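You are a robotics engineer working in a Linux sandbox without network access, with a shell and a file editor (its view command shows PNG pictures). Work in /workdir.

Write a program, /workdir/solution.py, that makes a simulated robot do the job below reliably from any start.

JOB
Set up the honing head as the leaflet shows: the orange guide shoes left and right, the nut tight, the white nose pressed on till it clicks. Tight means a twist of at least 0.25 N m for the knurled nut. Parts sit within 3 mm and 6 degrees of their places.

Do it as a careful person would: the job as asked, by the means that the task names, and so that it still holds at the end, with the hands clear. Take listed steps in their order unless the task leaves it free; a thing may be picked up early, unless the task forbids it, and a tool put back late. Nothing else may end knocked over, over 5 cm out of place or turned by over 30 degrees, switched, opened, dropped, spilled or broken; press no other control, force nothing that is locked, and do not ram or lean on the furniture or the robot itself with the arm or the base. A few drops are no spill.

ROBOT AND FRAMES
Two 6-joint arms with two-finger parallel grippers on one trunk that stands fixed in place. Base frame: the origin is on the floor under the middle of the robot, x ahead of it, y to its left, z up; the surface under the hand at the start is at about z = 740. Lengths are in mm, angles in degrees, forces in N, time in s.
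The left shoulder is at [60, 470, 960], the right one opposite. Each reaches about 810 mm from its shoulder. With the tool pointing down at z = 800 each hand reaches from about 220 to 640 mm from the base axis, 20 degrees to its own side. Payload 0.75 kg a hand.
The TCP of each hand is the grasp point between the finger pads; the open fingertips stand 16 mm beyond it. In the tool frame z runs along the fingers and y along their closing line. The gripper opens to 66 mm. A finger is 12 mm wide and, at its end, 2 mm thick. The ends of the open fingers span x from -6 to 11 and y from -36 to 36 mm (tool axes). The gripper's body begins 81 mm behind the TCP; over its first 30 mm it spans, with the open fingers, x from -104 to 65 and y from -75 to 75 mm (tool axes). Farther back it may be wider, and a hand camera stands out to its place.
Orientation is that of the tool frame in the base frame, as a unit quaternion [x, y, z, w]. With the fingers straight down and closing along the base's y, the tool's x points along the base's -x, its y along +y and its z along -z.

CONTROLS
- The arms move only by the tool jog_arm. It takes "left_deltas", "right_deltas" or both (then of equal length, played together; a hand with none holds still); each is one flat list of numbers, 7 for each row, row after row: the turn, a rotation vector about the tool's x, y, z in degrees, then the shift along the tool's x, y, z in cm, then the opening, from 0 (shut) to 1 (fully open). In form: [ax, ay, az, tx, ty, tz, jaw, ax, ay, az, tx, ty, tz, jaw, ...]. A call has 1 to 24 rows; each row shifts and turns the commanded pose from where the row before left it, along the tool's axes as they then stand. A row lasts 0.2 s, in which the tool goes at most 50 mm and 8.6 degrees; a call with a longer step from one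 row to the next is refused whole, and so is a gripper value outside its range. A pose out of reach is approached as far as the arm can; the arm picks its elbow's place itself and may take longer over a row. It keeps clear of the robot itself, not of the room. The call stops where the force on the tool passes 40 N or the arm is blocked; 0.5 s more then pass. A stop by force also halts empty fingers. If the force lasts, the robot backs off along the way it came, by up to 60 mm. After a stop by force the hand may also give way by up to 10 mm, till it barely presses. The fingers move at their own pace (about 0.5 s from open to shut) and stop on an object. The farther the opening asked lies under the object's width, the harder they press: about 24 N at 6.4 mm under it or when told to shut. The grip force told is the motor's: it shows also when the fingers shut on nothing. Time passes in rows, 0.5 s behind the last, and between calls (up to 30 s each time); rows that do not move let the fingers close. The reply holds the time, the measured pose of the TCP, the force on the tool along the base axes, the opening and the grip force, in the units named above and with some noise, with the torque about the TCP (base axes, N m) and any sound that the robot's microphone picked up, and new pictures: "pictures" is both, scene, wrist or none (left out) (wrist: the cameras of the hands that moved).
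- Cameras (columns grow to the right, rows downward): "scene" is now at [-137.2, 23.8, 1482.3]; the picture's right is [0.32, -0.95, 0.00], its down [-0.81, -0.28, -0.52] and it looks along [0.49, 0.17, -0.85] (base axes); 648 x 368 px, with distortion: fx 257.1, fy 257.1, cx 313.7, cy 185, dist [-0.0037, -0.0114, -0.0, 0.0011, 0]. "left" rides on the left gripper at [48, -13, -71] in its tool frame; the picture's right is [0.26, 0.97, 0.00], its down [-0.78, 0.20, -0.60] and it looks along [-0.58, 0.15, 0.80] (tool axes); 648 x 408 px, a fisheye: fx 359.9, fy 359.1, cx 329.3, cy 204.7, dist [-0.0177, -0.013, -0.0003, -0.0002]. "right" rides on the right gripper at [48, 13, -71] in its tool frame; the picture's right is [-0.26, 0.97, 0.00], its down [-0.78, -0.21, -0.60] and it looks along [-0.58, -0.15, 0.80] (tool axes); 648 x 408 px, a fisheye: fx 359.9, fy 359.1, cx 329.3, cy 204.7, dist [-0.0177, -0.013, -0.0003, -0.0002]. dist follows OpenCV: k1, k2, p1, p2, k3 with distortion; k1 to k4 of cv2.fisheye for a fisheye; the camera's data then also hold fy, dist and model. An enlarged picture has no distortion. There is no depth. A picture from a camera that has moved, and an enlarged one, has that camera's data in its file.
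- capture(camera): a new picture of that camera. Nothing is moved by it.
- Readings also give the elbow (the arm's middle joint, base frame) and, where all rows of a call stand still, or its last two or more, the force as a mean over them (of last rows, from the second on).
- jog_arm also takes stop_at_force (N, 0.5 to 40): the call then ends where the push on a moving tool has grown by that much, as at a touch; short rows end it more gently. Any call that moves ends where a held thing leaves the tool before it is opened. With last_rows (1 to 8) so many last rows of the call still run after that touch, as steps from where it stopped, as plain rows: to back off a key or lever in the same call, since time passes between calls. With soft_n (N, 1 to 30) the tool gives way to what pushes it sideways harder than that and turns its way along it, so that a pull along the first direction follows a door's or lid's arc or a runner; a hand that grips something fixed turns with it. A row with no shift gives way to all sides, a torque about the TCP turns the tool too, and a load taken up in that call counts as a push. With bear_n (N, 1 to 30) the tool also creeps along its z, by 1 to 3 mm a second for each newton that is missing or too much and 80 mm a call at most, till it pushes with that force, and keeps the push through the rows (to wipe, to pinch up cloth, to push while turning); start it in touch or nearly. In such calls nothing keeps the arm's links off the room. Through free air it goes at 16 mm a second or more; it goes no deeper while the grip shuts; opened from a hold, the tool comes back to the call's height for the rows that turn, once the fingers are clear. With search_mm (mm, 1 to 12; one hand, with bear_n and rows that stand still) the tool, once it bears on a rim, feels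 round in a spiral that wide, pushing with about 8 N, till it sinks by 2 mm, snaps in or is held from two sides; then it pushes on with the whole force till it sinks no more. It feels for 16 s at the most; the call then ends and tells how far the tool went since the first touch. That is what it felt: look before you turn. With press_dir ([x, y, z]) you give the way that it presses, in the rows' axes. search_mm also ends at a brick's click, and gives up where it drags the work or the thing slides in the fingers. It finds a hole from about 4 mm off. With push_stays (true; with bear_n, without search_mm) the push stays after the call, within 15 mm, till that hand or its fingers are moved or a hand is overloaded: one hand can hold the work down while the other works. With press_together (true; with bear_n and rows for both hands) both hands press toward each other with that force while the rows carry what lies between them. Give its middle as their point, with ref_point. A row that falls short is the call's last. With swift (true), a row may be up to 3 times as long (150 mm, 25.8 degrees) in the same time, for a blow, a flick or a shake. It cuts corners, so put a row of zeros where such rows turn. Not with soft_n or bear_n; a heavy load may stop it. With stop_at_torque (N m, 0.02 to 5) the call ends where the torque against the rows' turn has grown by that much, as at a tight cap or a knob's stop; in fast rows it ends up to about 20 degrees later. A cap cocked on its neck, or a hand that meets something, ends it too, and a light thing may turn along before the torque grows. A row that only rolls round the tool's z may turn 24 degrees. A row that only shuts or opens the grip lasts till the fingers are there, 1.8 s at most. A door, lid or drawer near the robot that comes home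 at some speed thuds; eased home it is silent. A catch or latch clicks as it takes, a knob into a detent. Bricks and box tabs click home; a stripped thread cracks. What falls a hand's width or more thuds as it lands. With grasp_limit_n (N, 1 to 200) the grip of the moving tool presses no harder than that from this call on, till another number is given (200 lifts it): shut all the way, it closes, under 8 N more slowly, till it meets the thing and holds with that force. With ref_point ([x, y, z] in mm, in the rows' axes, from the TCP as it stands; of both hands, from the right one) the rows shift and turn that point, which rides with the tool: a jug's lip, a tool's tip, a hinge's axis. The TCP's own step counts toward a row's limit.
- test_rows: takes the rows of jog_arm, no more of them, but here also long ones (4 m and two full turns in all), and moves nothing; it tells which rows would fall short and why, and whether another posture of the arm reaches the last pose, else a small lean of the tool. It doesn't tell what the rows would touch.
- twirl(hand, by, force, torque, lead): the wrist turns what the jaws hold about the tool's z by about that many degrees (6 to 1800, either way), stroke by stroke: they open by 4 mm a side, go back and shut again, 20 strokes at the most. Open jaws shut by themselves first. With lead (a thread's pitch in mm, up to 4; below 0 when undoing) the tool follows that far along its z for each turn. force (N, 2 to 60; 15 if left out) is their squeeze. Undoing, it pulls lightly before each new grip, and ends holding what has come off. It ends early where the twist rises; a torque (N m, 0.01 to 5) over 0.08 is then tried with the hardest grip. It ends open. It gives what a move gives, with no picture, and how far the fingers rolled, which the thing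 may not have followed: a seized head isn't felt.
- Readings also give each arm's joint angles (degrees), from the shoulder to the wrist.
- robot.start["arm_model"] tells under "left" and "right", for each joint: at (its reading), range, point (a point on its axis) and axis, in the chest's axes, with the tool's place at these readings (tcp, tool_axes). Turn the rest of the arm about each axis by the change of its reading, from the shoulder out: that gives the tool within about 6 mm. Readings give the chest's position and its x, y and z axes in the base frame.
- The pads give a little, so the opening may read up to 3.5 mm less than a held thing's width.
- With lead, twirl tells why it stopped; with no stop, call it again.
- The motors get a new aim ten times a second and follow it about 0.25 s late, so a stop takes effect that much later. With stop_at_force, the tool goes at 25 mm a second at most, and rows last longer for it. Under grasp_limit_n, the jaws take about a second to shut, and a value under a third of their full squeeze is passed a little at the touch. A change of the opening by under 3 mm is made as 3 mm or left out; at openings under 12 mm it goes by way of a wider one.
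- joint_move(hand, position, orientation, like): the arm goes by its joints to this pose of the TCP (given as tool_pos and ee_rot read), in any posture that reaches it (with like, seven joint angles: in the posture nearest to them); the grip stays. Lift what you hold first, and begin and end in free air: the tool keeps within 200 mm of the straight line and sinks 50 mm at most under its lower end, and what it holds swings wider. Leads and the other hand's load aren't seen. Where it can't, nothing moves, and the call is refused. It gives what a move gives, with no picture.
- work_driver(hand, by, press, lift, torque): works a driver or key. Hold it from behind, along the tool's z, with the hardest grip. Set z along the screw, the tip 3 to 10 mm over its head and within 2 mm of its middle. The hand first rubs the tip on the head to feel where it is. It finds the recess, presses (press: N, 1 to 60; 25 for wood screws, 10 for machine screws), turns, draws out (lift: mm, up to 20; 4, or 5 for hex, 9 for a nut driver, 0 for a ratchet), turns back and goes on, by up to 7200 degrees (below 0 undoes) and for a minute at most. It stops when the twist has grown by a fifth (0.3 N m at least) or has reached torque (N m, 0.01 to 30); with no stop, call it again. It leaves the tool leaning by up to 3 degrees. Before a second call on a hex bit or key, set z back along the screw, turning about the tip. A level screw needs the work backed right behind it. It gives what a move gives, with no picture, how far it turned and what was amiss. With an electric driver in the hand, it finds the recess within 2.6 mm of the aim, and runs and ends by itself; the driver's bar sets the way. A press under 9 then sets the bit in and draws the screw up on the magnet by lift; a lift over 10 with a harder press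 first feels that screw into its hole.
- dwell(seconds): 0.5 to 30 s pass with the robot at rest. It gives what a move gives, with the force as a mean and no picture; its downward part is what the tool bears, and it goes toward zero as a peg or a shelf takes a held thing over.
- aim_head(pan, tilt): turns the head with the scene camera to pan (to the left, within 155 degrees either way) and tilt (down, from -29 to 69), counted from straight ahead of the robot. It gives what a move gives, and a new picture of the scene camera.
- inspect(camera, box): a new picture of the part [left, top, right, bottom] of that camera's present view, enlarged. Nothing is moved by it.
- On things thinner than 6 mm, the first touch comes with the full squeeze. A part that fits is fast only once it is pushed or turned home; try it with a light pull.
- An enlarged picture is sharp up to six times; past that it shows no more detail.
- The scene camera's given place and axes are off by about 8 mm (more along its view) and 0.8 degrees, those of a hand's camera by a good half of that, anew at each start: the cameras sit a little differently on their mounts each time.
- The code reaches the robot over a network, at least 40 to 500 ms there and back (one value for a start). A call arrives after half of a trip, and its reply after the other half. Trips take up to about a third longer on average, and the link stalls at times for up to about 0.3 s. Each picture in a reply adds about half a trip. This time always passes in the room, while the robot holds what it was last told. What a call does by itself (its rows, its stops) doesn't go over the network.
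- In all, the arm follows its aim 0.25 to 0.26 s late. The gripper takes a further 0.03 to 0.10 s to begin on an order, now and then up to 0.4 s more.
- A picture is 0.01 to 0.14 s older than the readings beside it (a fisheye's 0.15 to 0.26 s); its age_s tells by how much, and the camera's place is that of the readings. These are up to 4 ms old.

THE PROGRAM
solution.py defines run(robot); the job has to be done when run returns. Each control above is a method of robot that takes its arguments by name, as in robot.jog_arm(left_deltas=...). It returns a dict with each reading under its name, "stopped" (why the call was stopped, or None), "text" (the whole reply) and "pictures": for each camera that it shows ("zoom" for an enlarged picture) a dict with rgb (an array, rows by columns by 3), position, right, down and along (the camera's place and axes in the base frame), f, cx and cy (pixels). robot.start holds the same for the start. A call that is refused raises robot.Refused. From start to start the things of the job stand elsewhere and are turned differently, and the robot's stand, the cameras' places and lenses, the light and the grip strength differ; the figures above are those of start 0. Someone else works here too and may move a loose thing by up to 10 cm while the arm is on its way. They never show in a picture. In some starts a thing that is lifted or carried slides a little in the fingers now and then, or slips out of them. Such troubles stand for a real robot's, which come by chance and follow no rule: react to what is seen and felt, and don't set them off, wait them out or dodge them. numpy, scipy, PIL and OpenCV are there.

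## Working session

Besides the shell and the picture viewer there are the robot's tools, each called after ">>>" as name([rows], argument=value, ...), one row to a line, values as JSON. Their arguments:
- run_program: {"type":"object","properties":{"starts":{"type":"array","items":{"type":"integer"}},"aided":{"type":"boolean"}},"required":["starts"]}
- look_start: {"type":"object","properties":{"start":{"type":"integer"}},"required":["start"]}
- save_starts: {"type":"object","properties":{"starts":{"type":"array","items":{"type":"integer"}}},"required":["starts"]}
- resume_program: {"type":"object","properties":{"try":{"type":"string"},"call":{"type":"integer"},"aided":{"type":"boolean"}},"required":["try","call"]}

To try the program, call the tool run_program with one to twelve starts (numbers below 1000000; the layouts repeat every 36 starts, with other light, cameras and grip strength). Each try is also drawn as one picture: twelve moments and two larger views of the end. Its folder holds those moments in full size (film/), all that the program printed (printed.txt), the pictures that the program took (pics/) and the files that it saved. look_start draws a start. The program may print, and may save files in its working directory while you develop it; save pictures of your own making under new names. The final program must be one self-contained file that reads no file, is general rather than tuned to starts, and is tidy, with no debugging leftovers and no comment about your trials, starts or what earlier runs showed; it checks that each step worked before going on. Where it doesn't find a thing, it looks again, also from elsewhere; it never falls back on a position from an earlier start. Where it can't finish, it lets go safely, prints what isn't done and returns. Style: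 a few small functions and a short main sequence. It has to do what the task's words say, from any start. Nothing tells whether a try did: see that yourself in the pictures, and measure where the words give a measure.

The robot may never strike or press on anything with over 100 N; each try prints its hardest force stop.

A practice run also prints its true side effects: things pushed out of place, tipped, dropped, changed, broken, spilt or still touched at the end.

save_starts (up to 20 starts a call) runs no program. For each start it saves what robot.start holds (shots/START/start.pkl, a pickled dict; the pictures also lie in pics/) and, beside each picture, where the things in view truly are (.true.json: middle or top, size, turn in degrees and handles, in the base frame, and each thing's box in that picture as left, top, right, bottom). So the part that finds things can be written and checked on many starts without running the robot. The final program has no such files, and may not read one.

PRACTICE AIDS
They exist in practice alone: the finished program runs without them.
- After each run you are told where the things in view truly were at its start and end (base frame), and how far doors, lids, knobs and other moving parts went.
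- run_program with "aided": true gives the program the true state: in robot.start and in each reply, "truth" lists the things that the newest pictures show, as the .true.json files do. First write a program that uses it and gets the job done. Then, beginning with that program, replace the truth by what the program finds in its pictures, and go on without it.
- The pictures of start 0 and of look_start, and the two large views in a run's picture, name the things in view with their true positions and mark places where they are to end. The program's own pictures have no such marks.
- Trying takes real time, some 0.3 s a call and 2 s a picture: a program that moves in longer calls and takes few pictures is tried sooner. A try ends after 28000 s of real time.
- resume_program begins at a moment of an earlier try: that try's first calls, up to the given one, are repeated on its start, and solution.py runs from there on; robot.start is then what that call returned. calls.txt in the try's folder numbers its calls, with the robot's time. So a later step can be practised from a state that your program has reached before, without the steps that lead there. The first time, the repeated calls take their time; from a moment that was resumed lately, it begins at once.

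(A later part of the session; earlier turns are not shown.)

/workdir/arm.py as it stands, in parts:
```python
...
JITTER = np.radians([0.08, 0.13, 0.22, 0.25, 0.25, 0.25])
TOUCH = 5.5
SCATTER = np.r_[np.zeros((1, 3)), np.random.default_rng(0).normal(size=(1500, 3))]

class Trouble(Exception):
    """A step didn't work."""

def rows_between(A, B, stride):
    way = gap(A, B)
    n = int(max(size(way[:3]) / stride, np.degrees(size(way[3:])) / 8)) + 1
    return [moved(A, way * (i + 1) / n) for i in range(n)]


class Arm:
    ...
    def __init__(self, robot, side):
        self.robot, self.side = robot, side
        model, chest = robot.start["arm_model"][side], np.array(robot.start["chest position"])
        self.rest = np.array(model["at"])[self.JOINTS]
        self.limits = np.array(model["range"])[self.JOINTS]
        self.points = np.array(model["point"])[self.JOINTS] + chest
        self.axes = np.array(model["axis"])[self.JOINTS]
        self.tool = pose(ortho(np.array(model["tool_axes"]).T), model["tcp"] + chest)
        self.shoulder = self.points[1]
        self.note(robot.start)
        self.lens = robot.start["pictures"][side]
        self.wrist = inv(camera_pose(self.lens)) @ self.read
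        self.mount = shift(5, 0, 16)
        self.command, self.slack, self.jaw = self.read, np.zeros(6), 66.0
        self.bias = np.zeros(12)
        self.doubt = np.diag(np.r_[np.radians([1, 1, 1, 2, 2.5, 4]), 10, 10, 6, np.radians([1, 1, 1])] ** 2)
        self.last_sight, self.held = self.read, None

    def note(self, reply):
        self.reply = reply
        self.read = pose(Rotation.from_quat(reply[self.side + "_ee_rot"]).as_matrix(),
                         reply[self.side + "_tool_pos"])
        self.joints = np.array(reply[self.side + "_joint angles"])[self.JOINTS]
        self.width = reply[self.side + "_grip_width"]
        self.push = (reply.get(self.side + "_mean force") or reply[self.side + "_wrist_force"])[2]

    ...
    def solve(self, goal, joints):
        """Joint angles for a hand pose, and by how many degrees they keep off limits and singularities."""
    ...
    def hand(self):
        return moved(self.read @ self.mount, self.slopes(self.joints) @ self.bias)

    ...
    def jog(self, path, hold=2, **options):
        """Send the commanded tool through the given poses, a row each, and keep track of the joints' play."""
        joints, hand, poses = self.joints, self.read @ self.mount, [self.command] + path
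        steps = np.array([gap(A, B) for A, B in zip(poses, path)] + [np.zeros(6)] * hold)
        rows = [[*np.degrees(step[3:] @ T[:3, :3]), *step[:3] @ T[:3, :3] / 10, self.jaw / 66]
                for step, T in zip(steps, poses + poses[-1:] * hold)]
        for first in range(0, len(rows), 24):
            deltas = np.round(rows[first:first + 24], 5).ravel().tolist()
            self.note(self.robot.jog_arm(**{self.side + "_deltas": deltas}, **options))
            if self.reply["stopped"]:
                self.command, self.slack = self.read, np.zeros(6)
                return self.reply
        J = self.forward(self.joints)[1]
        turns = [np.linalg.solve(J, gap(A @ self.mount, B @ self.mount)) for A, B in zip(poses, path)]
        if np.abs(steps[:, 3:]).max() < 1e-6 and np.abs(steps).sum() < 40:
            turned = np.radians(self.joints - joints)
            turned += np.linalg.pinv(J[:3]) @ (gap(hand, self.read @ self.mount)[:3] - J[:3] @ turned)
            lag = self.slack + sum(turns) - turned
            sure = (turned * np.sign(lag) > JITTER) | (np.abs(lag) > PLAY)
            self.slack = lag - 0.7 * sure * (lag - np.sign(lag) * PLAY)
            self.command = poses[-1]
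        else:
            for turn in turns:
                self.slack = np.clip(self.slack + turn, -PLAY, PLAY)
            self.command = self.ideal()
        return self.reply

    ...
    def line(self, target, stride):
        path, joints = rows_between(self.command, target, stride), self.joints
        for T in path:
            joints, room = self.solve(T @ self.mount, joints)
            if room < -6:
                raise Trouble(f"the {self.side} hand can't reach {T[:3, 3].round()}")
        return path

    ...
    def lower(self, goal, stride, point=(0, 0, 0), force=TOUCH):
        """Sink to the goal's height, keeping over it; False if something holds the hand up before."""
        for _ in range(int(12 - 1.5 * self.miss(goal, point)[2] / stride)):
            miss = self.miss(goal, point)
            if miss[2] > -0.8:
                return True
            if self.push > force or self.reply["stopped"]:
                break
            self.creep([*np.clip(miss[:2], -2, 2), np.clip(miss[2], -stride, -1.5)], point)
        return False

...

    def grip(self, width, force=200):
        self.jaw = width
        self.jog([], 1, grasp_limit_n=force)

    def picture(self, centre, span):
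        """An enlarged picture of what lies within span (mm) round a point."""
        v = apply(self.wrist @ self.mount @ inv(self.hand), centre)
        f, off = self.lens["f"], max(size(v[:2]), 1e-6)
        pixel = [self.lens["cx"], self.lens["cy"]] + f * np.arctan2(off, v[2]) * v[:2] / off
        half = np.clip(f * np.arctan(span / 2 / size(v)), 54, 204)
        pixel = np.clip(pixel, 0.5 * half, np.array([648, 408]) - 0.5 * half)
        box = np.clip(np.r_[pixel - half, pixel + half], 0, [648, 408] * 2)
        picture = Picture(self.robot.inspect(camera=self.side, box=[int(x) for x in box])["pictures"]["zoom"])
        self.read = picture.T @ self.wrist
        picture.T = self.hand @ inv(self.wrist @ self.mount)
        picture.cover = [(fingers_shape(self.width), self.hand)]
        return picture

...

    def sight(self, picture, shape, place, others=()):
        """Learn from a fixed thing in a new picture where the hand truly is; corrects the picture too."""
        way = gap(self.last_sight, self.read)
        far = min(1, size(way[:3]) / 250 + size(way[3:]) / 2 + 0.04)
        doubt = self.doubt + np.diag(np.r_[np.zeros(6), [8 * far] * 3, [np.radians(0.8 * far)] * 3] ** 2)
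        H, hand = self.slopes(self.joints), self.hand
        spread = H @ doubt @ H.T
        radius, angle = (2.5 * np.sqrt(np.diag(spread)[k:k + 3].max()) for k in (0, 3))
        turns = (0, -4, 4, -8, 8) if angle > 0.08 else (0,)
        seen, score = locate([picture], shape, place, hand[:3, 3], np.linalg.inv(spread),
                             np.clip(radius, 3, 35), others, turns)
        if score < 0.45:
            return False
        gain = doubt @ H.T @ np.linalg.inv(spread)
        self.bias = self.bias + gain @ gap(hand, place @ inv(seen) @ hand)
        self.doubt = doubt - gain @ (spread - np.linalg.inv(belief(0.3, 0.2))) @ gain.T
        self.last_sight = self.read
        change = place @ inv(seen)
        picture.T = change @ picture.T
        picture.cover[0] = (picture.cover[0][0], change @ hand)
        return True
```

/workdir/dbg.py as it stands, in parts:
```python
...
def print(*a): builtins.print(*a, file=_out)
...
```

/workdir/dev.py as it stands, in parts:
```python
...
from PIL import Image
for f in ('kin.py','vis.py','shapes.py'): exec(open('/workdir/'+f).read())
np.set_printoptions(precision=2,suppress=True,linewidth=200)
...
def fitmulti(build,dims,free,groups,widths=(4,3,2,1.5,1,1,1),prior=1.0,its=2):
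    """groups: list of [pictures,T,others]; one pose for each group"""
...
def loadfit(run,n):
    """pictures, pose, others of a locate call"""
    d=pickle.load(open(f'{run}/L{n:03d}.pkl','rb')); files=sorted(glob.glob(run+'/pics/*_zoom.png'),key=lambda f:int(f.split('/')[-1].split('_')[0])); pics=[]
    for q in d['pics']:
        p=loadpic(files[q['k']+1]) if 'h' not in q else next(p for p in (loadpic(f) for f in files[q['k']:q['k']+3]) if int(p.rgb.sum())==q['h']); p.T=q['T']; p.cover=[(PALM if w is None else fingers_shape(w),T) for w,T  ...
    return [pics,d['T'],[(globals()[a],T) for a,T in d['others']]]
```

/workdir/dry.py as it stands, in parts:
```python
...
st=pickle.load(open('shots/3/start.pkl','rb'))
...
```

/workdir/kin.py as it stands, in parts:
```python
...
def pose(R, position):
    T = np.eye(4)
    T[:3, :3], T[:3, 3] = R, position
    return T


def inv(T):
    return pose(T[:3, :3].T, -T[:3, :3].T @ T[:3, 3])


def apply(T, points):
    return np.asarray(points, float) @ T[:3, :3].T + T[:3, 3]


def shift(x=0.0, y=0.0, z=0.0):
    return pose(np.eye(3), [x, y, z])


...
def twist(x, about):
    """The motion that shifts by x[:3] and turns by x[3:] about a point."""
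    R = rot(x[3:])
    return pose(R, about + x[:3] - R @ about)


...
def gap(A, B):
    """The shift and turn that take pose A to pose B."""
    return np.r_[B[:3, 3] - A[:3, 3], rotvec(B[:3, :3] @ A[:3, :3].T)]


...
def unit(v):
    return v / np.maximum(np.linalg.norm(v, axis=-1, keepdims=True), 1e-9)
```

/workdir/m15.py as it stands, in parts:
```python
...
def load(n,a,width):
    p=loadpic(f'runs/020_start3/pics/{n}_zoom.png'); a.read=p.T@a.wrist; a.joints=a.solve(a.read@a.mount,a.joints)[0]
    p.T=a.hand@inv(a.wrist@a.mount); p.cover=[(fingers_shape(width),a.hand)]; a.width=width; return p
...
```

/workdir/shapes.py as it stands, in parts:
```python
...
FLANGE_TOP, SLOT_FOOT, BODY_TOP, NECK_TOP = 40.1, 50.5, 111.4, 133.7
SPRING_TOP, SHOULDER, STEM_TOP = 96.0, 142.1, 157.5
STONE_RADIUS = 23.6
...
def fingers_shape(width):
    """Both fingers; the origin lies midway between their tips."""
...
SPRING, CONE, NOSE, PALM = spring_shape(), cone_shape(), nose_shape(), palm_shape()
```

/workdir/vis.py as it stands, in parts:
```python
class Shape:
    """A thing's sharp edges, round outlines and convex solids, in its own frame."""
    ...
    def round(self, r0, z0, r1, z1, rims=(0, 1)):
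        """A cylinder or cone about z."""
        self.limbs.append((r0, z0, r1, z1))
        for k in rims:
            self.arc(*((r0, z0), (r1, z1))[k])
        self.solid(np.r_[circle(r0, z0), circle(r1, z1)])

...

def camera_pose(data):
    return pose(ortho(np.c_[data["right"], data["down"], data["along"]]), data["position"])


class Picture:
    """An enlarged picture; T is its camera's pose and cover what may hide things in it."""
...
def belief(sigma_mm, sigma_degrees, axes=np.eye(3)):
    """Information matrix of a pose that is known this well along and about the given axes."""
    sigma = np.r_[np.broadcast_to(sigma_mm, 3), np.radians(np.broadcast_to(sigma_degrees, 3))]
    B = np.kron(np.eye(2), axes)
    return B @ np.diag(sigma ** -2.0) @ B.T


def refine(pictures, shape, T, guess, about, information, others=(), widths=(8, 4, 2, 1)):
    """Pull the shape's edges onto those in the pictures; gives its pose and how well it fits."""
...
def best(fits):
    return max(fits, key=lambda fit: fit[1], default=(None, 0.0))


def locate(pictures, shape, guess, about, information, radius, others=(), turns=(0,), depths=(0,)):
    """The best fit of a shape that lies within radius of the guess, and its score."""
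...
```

```bash
cd /workdir && for d in runs/024_* runs/011_* runs/023_*; do echo $d $(stat -c %y $d/solution.py | cut -c12-19) $(ls -tr $d/pics/*.png | head -1 | xargs stat -c %y | cut -c12-19) $(ls -tr $d/*.jpg 2>/dev/null| head -1 | xargs -r stat -c %y | cut -c12-19) $(ls -t $d/*.jpg 2>/dev/null| head -1 | xargs -r stat -c %y | cut -c12-19) $(stat -c %y $d/film.png | cut -c12-19); done; nproc; du -sh runs; df -h /workdir | tail -1
```

```text
runs/024_start0 22:04:19 00:00:00 22:04:26 22:29:19 00:00:00
runs/024_start3 22:04:20 00:00:00 22:04:26 22:18:30 00:00:00
runs/024_start7 22:04:20 00:00:00 22:04:26 22:17:52 00:00:00
runs/011_start0 20:08:15 00:00:00 20:08:23 20:08:26 00:00:00
runs/011_start1 20:07:43 00:00:00 20:07:52 20:07:55 00:00:00
runs/011_start10 20:08:12 00:00:00 20:08:22 20:08:24 00:00:00
runs/011_start2 20:07:52 00:00:00 20:08:02 20:08:05 00:00:00
runs/011_start4 20:07:23 00:00:00 20:07:30 20:07:32 00:00:00
runs/011_start5 20:07:20 00:00:00 20:07:29 20:07:31 00:00:00
runs/011_start6 20:07:52 00:00:00 20:08:01 20:08:04 00:00:00
runs/011_start7 20:07:18 00:00:00 20:07:26 20:07:28 00:00:00
runs/011_start8 20:07:16 00:00:00 20:07:25 20:07:27 00:00:00
runs/011_start9 20:07:47 00:00:00 20:07:55 20:07:57 00:00:00
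runs/023_start3 21:48:56 00:00:00 00:00:00
runs/023_start5 21:48:56 00:00:00 00:00:00
2
555M	runs
/dev/vda        252G  2.1G   80G   3% /
```

```bash
cd /workdir && mkdir -p old/v2 && cp kin.py vis.py shapes.py arm.py cell.py dbg.py dev.py old/v2/ && mv e[0-9]*.py i[0-9]*.py m[0-9]*.py h[0-9].py base.py dry.py old/ 2>/dev/null; python3 - <<'E'
s=open('vis.py').read()
s=s.replace('''def camera_pose(data):''','''class Assembly(Shape):
    """Several shapes, each at its pose."""

    def __init__(self, members):
        super().__init__()
        self.members = members

    def edges(self, eye):
        seen = [(*shape.edges(apply(inv(T), eye)), T) for shape, T in self.members]
        return np.vstack([apply(T, p) for p, _, T in seen]), np.vstack([t @ T[:3, :3].T for _, t, T in seen])

    def hides(self, eye, points, margin):
        return np.any([shape.hides(apply(inv(T), eye), apply(inv(T), points), margin)
                       for shape, T in self.members], axis=0)


def camera_pose(data):''')
s+='''

def fuse(fits, point):
    """The pose that agrees best with those seen from several cameras, each unsure of depth."""
    first, H, g = fits[0][1], np.zeros((6, 6)), np.zeros(6)
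    for picture, T in fits:
        sight = unit(apply(T, point) - picture.T[:3, 3])
        weight = belief([2, 0.35, 0.35], [0.7, 2, 2], np.linalg.svd(sight[:, None])[0])
        H += weight
        g += weight @ gap(first @ shift(*point), T @ shift(*point))
    return twist(np.linalg.solve(H, g), apply(first, point)) @ first
'''
open('vis.py','w').write(s)

s=open('arm.py').read()
s=s.replace("TOUCH = 5.5\n","MOUNT = shift(2, 0, 16.3)\nTOUCH = 5.5\n")
s=s.replace("        self.mount = shift(5, 0, 16)\n","        self.eye = inv(self.wrist @ MOUNT)\n")
s=s.replace("self.mount","MOUNT")
a=s.index("    def picture(self"); b=s.index("    def sight(self")
s=s[:a]+'''    def picture(self, points, margin):
        """An enlarged picture of some points and of what lies within margin (mm) of them."""
        v = apply(inv(self.hand @ self.eye), points)
        off = np.arctan2(np.hypot(v[:, :1], v[:, 1:2]), v[:, 2:])
        pixels = [self.lens["cx"], self.lens["cy"]] + self.lens["f"] * off * unit(v[:, :2])
        border = self.lens["f"] * margin / np.linalg.norm(v, axis=1, keepdims=True)
        frame = np.array([648, 408])
        low = np.clip((pixels - border).min(0), 0, frame - 60)
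        high = np.clip((pixels + border).max(0), low + 60, frame)
        box = [int(x) for x in (*low, *high)]
        picture = Picture(self.robot.inspect(camera=self.side, box=box)["pictures"]["zoom"])
        self.read = picture.T @ self.wrist
        picture.T = self.hand @ self.eye
        picture.cover = [(fingers_shape(self.width), self.hand)]
        return picture

    def calibrate(self):
        """Find where the camera sits, from how it sees the fingertips."""
        self.grip(30)
        self.jog([], 2)
        picture = self.picture(apply(self.hand, [[0, 0, -10]]), 36)
        (fingers, hand), picture.cover = picture.cover[0], []
        guesses = [shift(*depth * picture.T[:3, 2]) @ hand for depth in (-8, 0, 8)]
        seen, score = best(locate([picture], fingers, T, T[:3, 3], belief(6, 0.5), 18) for T in guesses)
        if score < 0.7:
            raise Trouble(f"the {self.side} camera doesn't make out its fingers")
        self.eye = inv(seen) @ picture.T

'''+s[b:]
s=s.replace("[8 * far] * 3, [np.radians(0.8 * far)] * 3]","[5 * far] * 3, [np.radians(0.7 * far)] * 3]")
s=s.replace('''        seen, score = locate([picture], shape, place, hand[:3, 3], np.linalg.inv(spread),
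                             np.clip(radius, 3, 35), others, turns)
        if score < 0.45:
            return False
''','''        for depths in ((0,), (-radius / 2, 0, radius / 2)):
            seen, score = locate([picture], shape, place, hand[:3, 3], np.linalg.inv(spread),
                                 np.clip(radius, 2 + 3 * len(depths), 40), others, turns, depths)
            if score > 0.62:
                break
        else:
            return False
''')
s=s.replace('''            if self.reply["stopped"]:
                self.command, self.slack = self.read, np.zeros(6)
                return self.reply
''','''            if self.reply["stopped"]:
                self.command, self.slack = self.read, np.zeros(6)
                raise Stopped(self.reply["stopped"])
''')
s=s.replace('''def rows_between''','''class Stopped(Trouble):
    """The robot ended a move early."""


def rows_between''')
s=s.replace('''if self.push > force or self.reply["stopped"]:''','''if self.push > force:''')
s=s.replace('''    def grip(self, width''','''    def unload(self):
        """Take back the push that the hand has built up."""
        for _ in range(4):
            if self.push > TOUCH - 1:
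                self.jog(rows_between(self.command, shift(z=1.6 * (self.push - 1)) @ self.command, 30))

    def grip(self, width''')
s=s.replace('''        self.push = (reply''','''        self.heard += [line for line in reply["text"].splitlines() if line.startswith("heard")]
        self.push = (reply''')
s=s.replace('''        self.note(robot.start)
''','''        self.heard = []
        self.note(robot.start)
''')
open('arm.py','w').write(s)
s=open('shapes.py').read()
s=s.replace("SPRING_TOP, SHOULDER, STEM_TOP = 96.0, 142.1, 157.5","SPRING_TOP, RING_TOP, THREAD_TOP, NOSE_FOOT, STEM_TOP = 96.0, 121.35, 127.3, 144.0, 157.5")
open('shapes.py','w').write(s)
E
python3 -c "
import pickle; st=pickle.load(open('/workdir/shots/3/start.pkl','rb')); print(st.keys()); print(st.get('text','')[:300])"
cat > m22.py <<'E'
exec(open('dev.py').read())
def nose(r,h,top,H):
    s=Shape(); s.round(r,0,r,h); s.round(r,h,top,H,rims=(1,)); return s
G=[loadfit('runs/024_start3',n) for n in (93,94,95,99,100)]+[loadfit('runs/024_start7',n) for n in (100,101,102,103)]
G=[g for g in G if abs(refine(g[0],NOSE,g[1],g[1],g[1][:3,3],belief(1,1),g[2],(1,))[1])>.5]
d=fitmulti(nose,dict(r=13,h=17.4,top=7,H=25.8),['h','top','H'],G,widths=(4,3,2,1.5,1,1))
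E
python3 m22.py
```

```text
dict_keys(['stopped', 'text', 't', 'left_tool_pos', 'left_ee_rot', 'left_wrist_force', 'left_moment', 'left_grip_width', 'left_grasp_force', 'left_joint angles', 'left_elbow', 'right_tool_pos', 'right_ee_rot', 'right_wrist_force', 'right_moment', 'right_grip_width', 'right_grasp_force', 'right_joint angles', 'right_elbow', 'chest position', 'chest axes', 'head pan, tilt', 'pictures', 'arm_model'])
t: 0.0
left_tool_pos: [329.7, 127.1, 1008.7]
left_ee_rot: [0.002, 1.0, 0.009, -0.007]
left_wrist_force: [-0.2, -0.9, -0.3]
left_moment: [0.0, -0.03, -0.02]
left_grip_width: 66.0
left_grasp_force: 0.0
left_joint angles: [51.8, 16.4, 0.0, 78.0, 0.0, 87.0, 51.6]
left_elbow: [148.1, 359.0, 1231.1]
right
{'r': 13.0, 'h': 17.53, 'top': 7.0, 'H': 25.55} [0.9  0.83 0.72 0.86 0.79 0.89 0.82 0.74]
```

```bash
cd /workdir && ls && cat mk.sh && wc -l kin.py vis.py shapes.py arm.py cell.py dbg.py
```

```text
arm.py
bodyfit.pkl
cam.py
cell.py
ck.py
dbg.py
dev.py
kin.py
lay.py
m22.py
mk.sh
mont.py
old
pics
plot.py
runs
shapes.py
shots
solution.py
start0
state.py
v
vis.py
#!/bin/bash
cd /workdir; cat kin.py vis.py shapes.py arm.py "${@:1:$#-1}" dbg.py "${@: -1}" > solution.py; cd v; python3 -c "import runpy;runpy.run_path(\"../solution.py\")"
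   87 kin.py
  298 vis.py
  110 shapes.py
  281 arm.py
  316 cell.py
   90 dbg.py
 1182 total
```

```bash
cd /workdir && cat kin.py vis.py
```

```text
from functools import cached_property
from itertools import combinations, product

import cv2
import numpy as np
from scipy.spatial import ConvexHull
from scipy.spatial.transform import Rotation


def rot(vector):
    return cv2.Rodrigues(np.array(vector, float))[0]


def rotvec(R):
    return Rotation.from_matrix(R).as_rotvec()


def ortho(M):
    u, _, v = np.linalg.svd(M)
    return u @ v


def pose(R, position):
    T = np.eye(4)
    T[:3, :3], T[:3, 3] = R, position
    return T


def inv(T):
    return pose(T[:3, :3].T, -T[:3, :3].T @ T[:3, 3])


def apply(T, points):
    return np.asarray(points, float) @ T[:3, :3].T + T[:3, 3]


def shift(x=0.0, y=0.0, z=0.0):
    return pose(np.eye(3), [x, y, z])


def spin(degrees):
    return pose(rot([0, 0, np.radians(degrees)]), [0, 0, 0])


def twist(x, about):
    """The motion that shifts by x[:3] and turns by x[3:] about a point."""
    R = rot(x[3:])
    return pose(R, about + x[:3] - R @ about)


def moved(T, x):
    return twist(x, T[:3, 3]) @ T


def gap(A, B):
    """The shift and turn that take pose A to pose B."""
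    return np.r_[B[:3, 3] - A[:3, 3], rotvec(B[:3, :3] @ A[:3, :3].T)]


def polar(r, degrees):
    a = np.radians(degrees)
    return np.c_[r * np.cos(a), r * np.sin(a)]


def circle(r, z):
    return np.c_[polar(r, np.arange(0, 360, 15)), np.full(24, z)]


def heading(v):
    return np.degrees(np.arctan2(v[1], v[0]))


def lean(T):
    return np.degrees(np.arccos(np.clip(T[2, 2], -1, 1)))


def aim(azimuth, tilt, position=(0, 0, 0)):
    """A hand that points down, tilted toward the azimuth, and closes across it."""
    return shift(*position) @ spin(azimuth) @ pose(rot([0, np.radians(180 - tilt), 0]), [0, 0, 0])


def size(v):
    return np.linalg.norm(v)


def unit(v):
    return v / np.maximum(np.linalg.norm(v, axis=-1, keepdims=True), 1e-9)


class Shape:
    """A thing's sharp edges, round outlines and convex solids, in its own frame."""

    def __init__(self, spacing=1.0):
        self.spacing = spacing
        self.points, self.tangents = np.zeros((0, 3)), np.zeros((0, 3))
        self.limbs, self.wires, self.solids = [], [], []

    def count(self, length):
        """How many points stand for a straight edge; long edges get fewer for their length."""
        return int(np.sqrt(8 * length) / self.spacing + 1.37)

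    def line(self, *corners):
        corners = np.array(corners, float)
        for a, b in zip(corners, corners[1:]):
            length = np.linalg.norm(b - a)
            n = self.count(length)
            self.points = np.r_[self.points, a + np.outer((np.arange(n) + 0.5) / n, b - a)]
            self.tangents = np.r_[self.tangents, np.tile((b - a) / length, (n, 1))]

    def arc(self, r, z, start=0, end=360):
        n = max(2, int(np.radians(end - start) * r / self.spacing + 0.37))
        a = start + (np.arange(n) + 0.5) / n * (end - start)
        self.points = np.r_[self.points, np.c_[polar(r, a), np.full(n, z)]]
        self.tangents = np.r_[self.tangents, np.c_[polar(1, a + 90), np.zeros(n)]]

    def solid(self, corners):
        faces = ConvexHull(corners).equations
        self.solids.append(faces[np.unique(faces.round(3), axis=0, return_index=True)[1]])

    def block(self, lower, upper, edges=True):
        """A convex solid between two outlines with matching corners."""
        self.solid(np.r_[lower, upper])
        if edges:
            self.line(*lower, lower[0])
            self.line(*upper, upper[0])
            for a, b in zip(lower, upper):
                self.line(a, b)

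    def box(self, x0, x1, y0, y1, z0, z1, edges=True):
        self.block(*[[(x0, y0, z), (x1, y0, z), (x1, y1, z), (x0, y1, z)] for z in (z0, z1)], edges)

    def soft_box(self, x0, x1, y0, y1, z0, z1, r):
        """A box whose edges are rounded to the radius r."""
        corners = np.array(list(product((x0 + r, x1 - r), (y0 + r, y1 - r), (z0 + r, z1 - r))))
        for a, b in combinations(corners, 2):
            if (a != b).sum() == 1:
                outward = np.sign(a - corners.mean(0)) * (a == b)
                self.wires.append((np.linspace(a, b, self.count(size(b - a))), r, outward))
        ways = unit(np.array([way for way in product((-1, 0, 1), repeat=3) if 0 < np.abs(way).sum() < 3]))
        self.solids.append(np.c_[ways, -(corners @ ways.T).max(0) - 0.95 * r])

    def round(self, r0, z0, r1, z1, rims=(0, 1)):
        """A cylinder or cone about z."""
        self.limbs.append((r0, z0, r1, z1))
        for k in rims:
            self.arc(*((r0, z0), (r1, z1))[k])
        self.solid(np.r_[circle(r0, z0), circle(r1, z1)])

    def ring(self, *profile):
        """A convex profile of (r, z), turned about z; its first side is the outer wall."""
        self.limbs.append((*profile[0], *profile[1]))
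        inner = min(r for r, _ in profile)
        for r, z in profile:
            self.arc(r, z)
        for a in np.arange(0, 360, 20)[:, None] + [0, 10, 20]:
            self.solid(np.vstack([np.c_[polar(r * (1.012 if r < inner + 2 else 1), a), [z] * 3] for r, z in profile]))

    def edges(self, eye):
        """Points and directions of all edges, with the outlines as seen from eye."""
        points, tangents = [self.points], [self.tangents]
        for r0, z0, r1, z1 in self.limbs:
            r = r0 + (r1 - r0) * (eye[2] - z0) / (z1 - z0)
            c = r / max(np.hypot(*eye[:2]), 1e-6)
            n = self.count(z1 - z0)
            for side in (-1, 1) if abs(c) < 1 else ():
                u = polar(1, np.degrees(np.arctan2(eye[1], eye[0]) + side * np.arccos(c)))[0]
                a, b = np.r_[r0 * u, z0], np.r_[r1 * u, z1]
                points.append(a + np.outer((np.arange(n) + 0.5) / n, b - a))
                tangents.append(np.tile((b - a) / np.linalg.norm(b - a), (n, 1)))
        for middle, radius, outward in self.wires:
            along = unit(np.gradient(middle, axis=0))
            across = unit(np.cross(along, middle - eye))
            for way in (across, -across):
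                keep = (way * outward > -1e-3).all(1)
                points.append((middle + radius * way)[keep])
                tangents.append(along[keep])
        return np.vstack(points), np.vstack(tangents)

    @cached_property
    def cloud(self):
        return np.vstack([self.edges(np.array([500.0, 200, 500]))[0], *[wire[0] for wire in self.wires]])

    @cached_property
    def middle(self):
        return (self.cloud.min(0) + self.cloud.max(0)) / 2

    @cached_property
    def span(self):
        return np.ptp(self.cloud, axis=0).max()

    def distance(self, points):
        """About how far the nearest of some points is from this shape."""
        return min([(points @ faces[:, :3].T + faces[:, 3]).max(1).min() for faces in self.solids] or [np.inf])

    def hides(self, eye, points, margin):
        """Which points lie behind this shape, grown by margin."""
        hidden = np.zeros(len(points), bool)
        for faces in self.solids:
            at_eye = faces[:, :3] @ eye + faces[:, 3] - margin
            rate = (points - eye) @ faces[:, :3].T
            t = -at_eye / np.where(np.abs(rate) < 1e-9, 1e-9, rate)
            enter = np.where(rate < -1e-9, t, 0).max(1)
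            hidden |= enter < np.minimum(np.where(rate < -1e-9, 1, t).min(1), 1)
        return hidden


class Assembly(Shape):
    """Several shapes, each at its pose."""

    def __init__(self, members):
        super().__init__()
        self.members = members

    def edges(self, eye):
        seen = [(*shape.edges(apply(inv(T), eye)), T) for shape, T in self.members]
        return np.vstack([apply(T, p) for p, _, T in seen]), np.vstack([t @ T[:3, :3].T for _, t, T in seen])

    def hides(self, eye, points, margin):
        return np.any([shape.hides(apply(inv(T), eye), apply(inv(T), points), margin)
                       for shape, T in self.members], axis=0)


def camera_pose(data):
    return pose(ortho(np.c_[data["right"], data["down"], data["along"]]), data["position"])


class Picture:
    """An enlarged picture; T is its camera's pose and cover what may hide things in it."""

    def __init__(self, data):
        self.rgb = np.asarray(data["rgb"])
        self.T = camera_pose(data)
        self.f, self.centre = data["f"], np.array([data["cx"], data["cy"]])
        self.tone = cv2.GaussianBlur(16 * np.sqrt(self.rgb.astype(np.float32) + 4), (0, 0), 0.9)
        self.cover = []

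    def project(self, points):
        v = apply(inv(self.T), points)
        return self.centre + self.f * v[:, :2] / np.maximum(v[:, 2:], 1), v

    def ray(self, pixel):
        return self.T[:3, :3] @ np.r_[(pixel - self.centre) / self.f, 1]

    def inside(self, pixels, border=3):
        return ((pixels > border) & (pixels < np.array(self.rgb.shape[1::-1]) - 1 - border)).all(1)

    def normals(self, points, tangents):
        along = self.project(points + 0.1 * tangents)[0] - self.project(points)[0]
        length = np.linalg.norm(along, axis=1, keepdims=True)
        return along[:, ::-1] * [1, -1] / np.maximum(length, 1e-9)

    def visible(self, shape, T, others=()):
        """The shape's edge points, in its own frame, that this picture can show."""
        eye = self.T[:3, 3]
        points, tangents = shape.edges(apply(inv(T), eye))
        world = apply(T, points)
        keep = self.inside(self.project(world)[0]) & ~shape.hides(apply(inv(T), eye), points, -0.12)
        for other, at in [*self.cover, *others]:
            keep[keep] = ~other.hides(apply(inv(at), eye), apply(inv(at), world[keep]), 0.3)
        return points[keep], tangents[keep]

    def edge_field(self, scale):
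        """Strength and doubled direction of the edges that show at a scale of so many pixels."""
        tone = cv2.GaussianBlur(self.tone, (0, 0), 0.4 * scale)
        gx, gy = (cv2.Sobel(tone, cv2.CV_32F, *d) * (scale / 8) for d in ((1, 0), (0, 1)))
        xx, xy, yy = (gx * gx).sum(2), (gx * gy).sum(2), (gy * gy).sum(2)
        return cv2.GaussianBlur(np.dstack([xx - yy, 2 * xy]) / (xx + yy + 16)[..., None], (0, 0), 0.8 * scale)

    def colour(self, points):
        """The colour at some points, as a multiple of the table's."""
        pixels = self.project(points)[0]
        u, v = pixels[self.inside(pixels)].round().astype(int).T
        table = np.median(self.rgb[::4, ::4], axis=(0, 1))
        return (np.median(self.rgb[v, u], axis=0) + 4) / (table + 4) if len(u) else np.ones(3)

    def steps(self, pixels, normals, reach, count=5):
        """Offsets and strengths of the clearest steps of colour across each edge point."""
        offsets = np.arange(-reach - 1, reach + 2)
        profile = 0
        for side in (-2, 0, 2):
            at = (pixels + side * normals[:, ::-1] * [1, -1])[:, None] + offsets[:, None] * normals[:, None]
            profile = profile + cv2.remap(self.tone, at.astype(np.float32), None, cv2.INTER_LINEAR,
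                                          borderMode=cv2.BORDER_REPLICATE)
        slope = np.linalg.norm(profile[:, 2:] - profile[:, :-2], axis=2) / 6
        a, b, c = slope[:, :-2], slope[:, 1:-1], slope[:, 2:]
        peak = np.where((b > a) & (b >= c), b, 0)
        where = offsets[2:-2] + np.clip(0.5 * (a - c) / np.minimum(a - 2 * b + c, -1e-6), -0.5, 0.5)
        best = np.argsort(-peak, axis=1)[:, :count]
        peak = np.take_along_axis(peak, best, 1) ** 2
        return np.take_along_axis(where, best, 1), peak / (peak + 9)


def belief(sigma_mm, sigma_degrees, axes=np.eye(3)):
    """Information matrix of a pose that is known this well along and about the given axes."""
    sigma = np.r_[np.broadcast_to(sigma_mm, 3), np.radians(np.broadcast_to(sigma_degrees, 3))]
    B = np.kron(np.eye(2), axes)
    return B @ np.diag(sigma ** -2.0) @ B.T


def refine(pictures, shape, T, guess, about, information, others=(), widths=(8, 4, 2, 1)):
    """Pull the shape's edges onto those in the pictures; gives its pose and how well it fits."""
    local = apply(inv(guess), about)
    score = 0.0
    for width in widths:
        seen = []
        for picture in pictures:
            points, tangents = picture.visible(shape, T, others)
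            if len(points) > 5:
                pixels = picture.project(apply(T, points))[0]
                normals = picture.normals(apply(T, points), tangents @ T[:3, :3].T)
                where, strength = picture.steps(pixels, normals, int(2.5 * width) + 4)
                seen.append((picture, points, normals, (pixels * normals).sum(1)[:, None] + where, strength))
        if not seen:
            return T, 0.0
        for _ in range(6):
            centre = apply(T, local)
            H = information.copy()
            g = information @ np.r_[about - centre, rotvec(guess[:3, :3] @ T[:3, :3].T)]
            matches = []
            for picture, points, normals, where, strength in seen:
                world = apply(T, points)
                pixels, v = picture.project(world)
                miss = where - (pixels * normals).sum(1)[:, None]
                like = strength * np.exp(-0.5 * (miss / width) ** 2)
                share = like / (like.sum(1, keepdims=True) + 0.15)
                slope = np.c_[normals, -(normals * v[:, :2]).sum(1) / v[:, 2]] * picture.f / v[:, 2:]
                slope = slope @ picture.T[:3, :3].T
                J = np.c_[slope, np.cross(world - centre, slope)]
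                weight = min(1, 100 / len(points)) / width ** 2
                H += weight * (J.T * share.sum(1)) @ J
                g += weight * J.T @ (share * miss).sum(1)
                matches.append((strength * np.exp(-0.5 * (miss / 1.5) ** 2)).max(1))
            T = twist(np.linalg.solve(H, g), centre) @ T
        score = np.concatenate(matches).mean()
    return T, score


def candidates(picture, shape, T, axes, radius, others=(), count=2):
    """Poses, shifted by up to radius (mm) along two axes, at which the shape's edges match best."""
    points, tangents = picture.visible(shape, T, others)
    if len(points) < 10:
        return []
    every = len(points) // 150 + 1
    world = apply(T, points[::every])
    normals = picture.normals(world, tangents[::every] @ T[:3, :3].T)
    pixel = picture.project(world)[1][:, 2].mean() / picture.f
    step = max(pixel, min(radius / 30, 2.0))
    n = int(radius / step)
    field = picture.edge_field(step / pixel)
    P = np.c_[picture.f * np.eye(3, 2), [*picture.centre, 1]] @ inv(picture.T)[:3]
    votes = 0
    for point, (a, b) in zip(world - n * step * axes.sum(1), normals):
        H = np.c_[step * P[:, :3] @ axes, P @ [*point, 1]]
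        seen = cv2.warpPerspective(field, H, (2 * n + 1,) * 2, flags=cv2.WARP_INVERSE_MAP)
        votes = votes + seen[..., 0] * float(a * a - b * b) + seen[..., 1] * float(2 * a * b)
    rows, columns = np.nonzero((votes == cv2.dilate(votes, np.ones((5, 5)))) & (votes > 0))
    best = np.argsort(-votes[rows, columns])[:count]
    return [shift(*axes @ move) @ T for move in step * (np.c_[columns[best], rows[best]] - n)]


def best(fits):
    return max(fits, key=lambda fit: fit[1], default=(None, 0.0))


def locate(pictures, shape, guess, about, information, radius, others=(), turns=(0,), depths=(0,)):
    """The best fit of a shape that lies within radius of the guess, and its score."""
    starts = [guess]
    for picture, turn, depth in product(pictures, turns, depths):
        sight = unit(about - picture.T[:3, 3])
        T = twist(np.r_[depth * sight, np.radians(turn) * sight], about) @ guess
        starts += candidates(picture, shape, T, picture.T[:3, :2], radius, others, 2 if len(depths) == 1 else 1)
    fits = [refine(pictures, shape, T, guess, about, information, others, (4, 2)) for T in starts]
    fits.sort(key=lambda fit: -fit[1])
    return best(refine(pictures, shape, T, guess, about, information, others, (2.5, 1.5, 1)) for T, _ in fits[:3])


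def fuse(fits, point):
    """The pose that agrees best with those seen from several cameras, each unsure of depth."""
    first, H, g = fits[0][1], np.zeros((6, 6)), np.zeros(6)
    for picture, T in fits:
        sight = unit(apply(T, point) - picture.T[:3, 3])
        weight = belief([2, 0.35, 0.35], [0.7, 2, 2], np.linalg.svd(sight[:, None])[0])
        H += weight
        g += weight @ gap(first @ shift(*point), T @ shift(*point))
    return twist(np.linalg.solve(H, g), apply(first, point)) @ first
```

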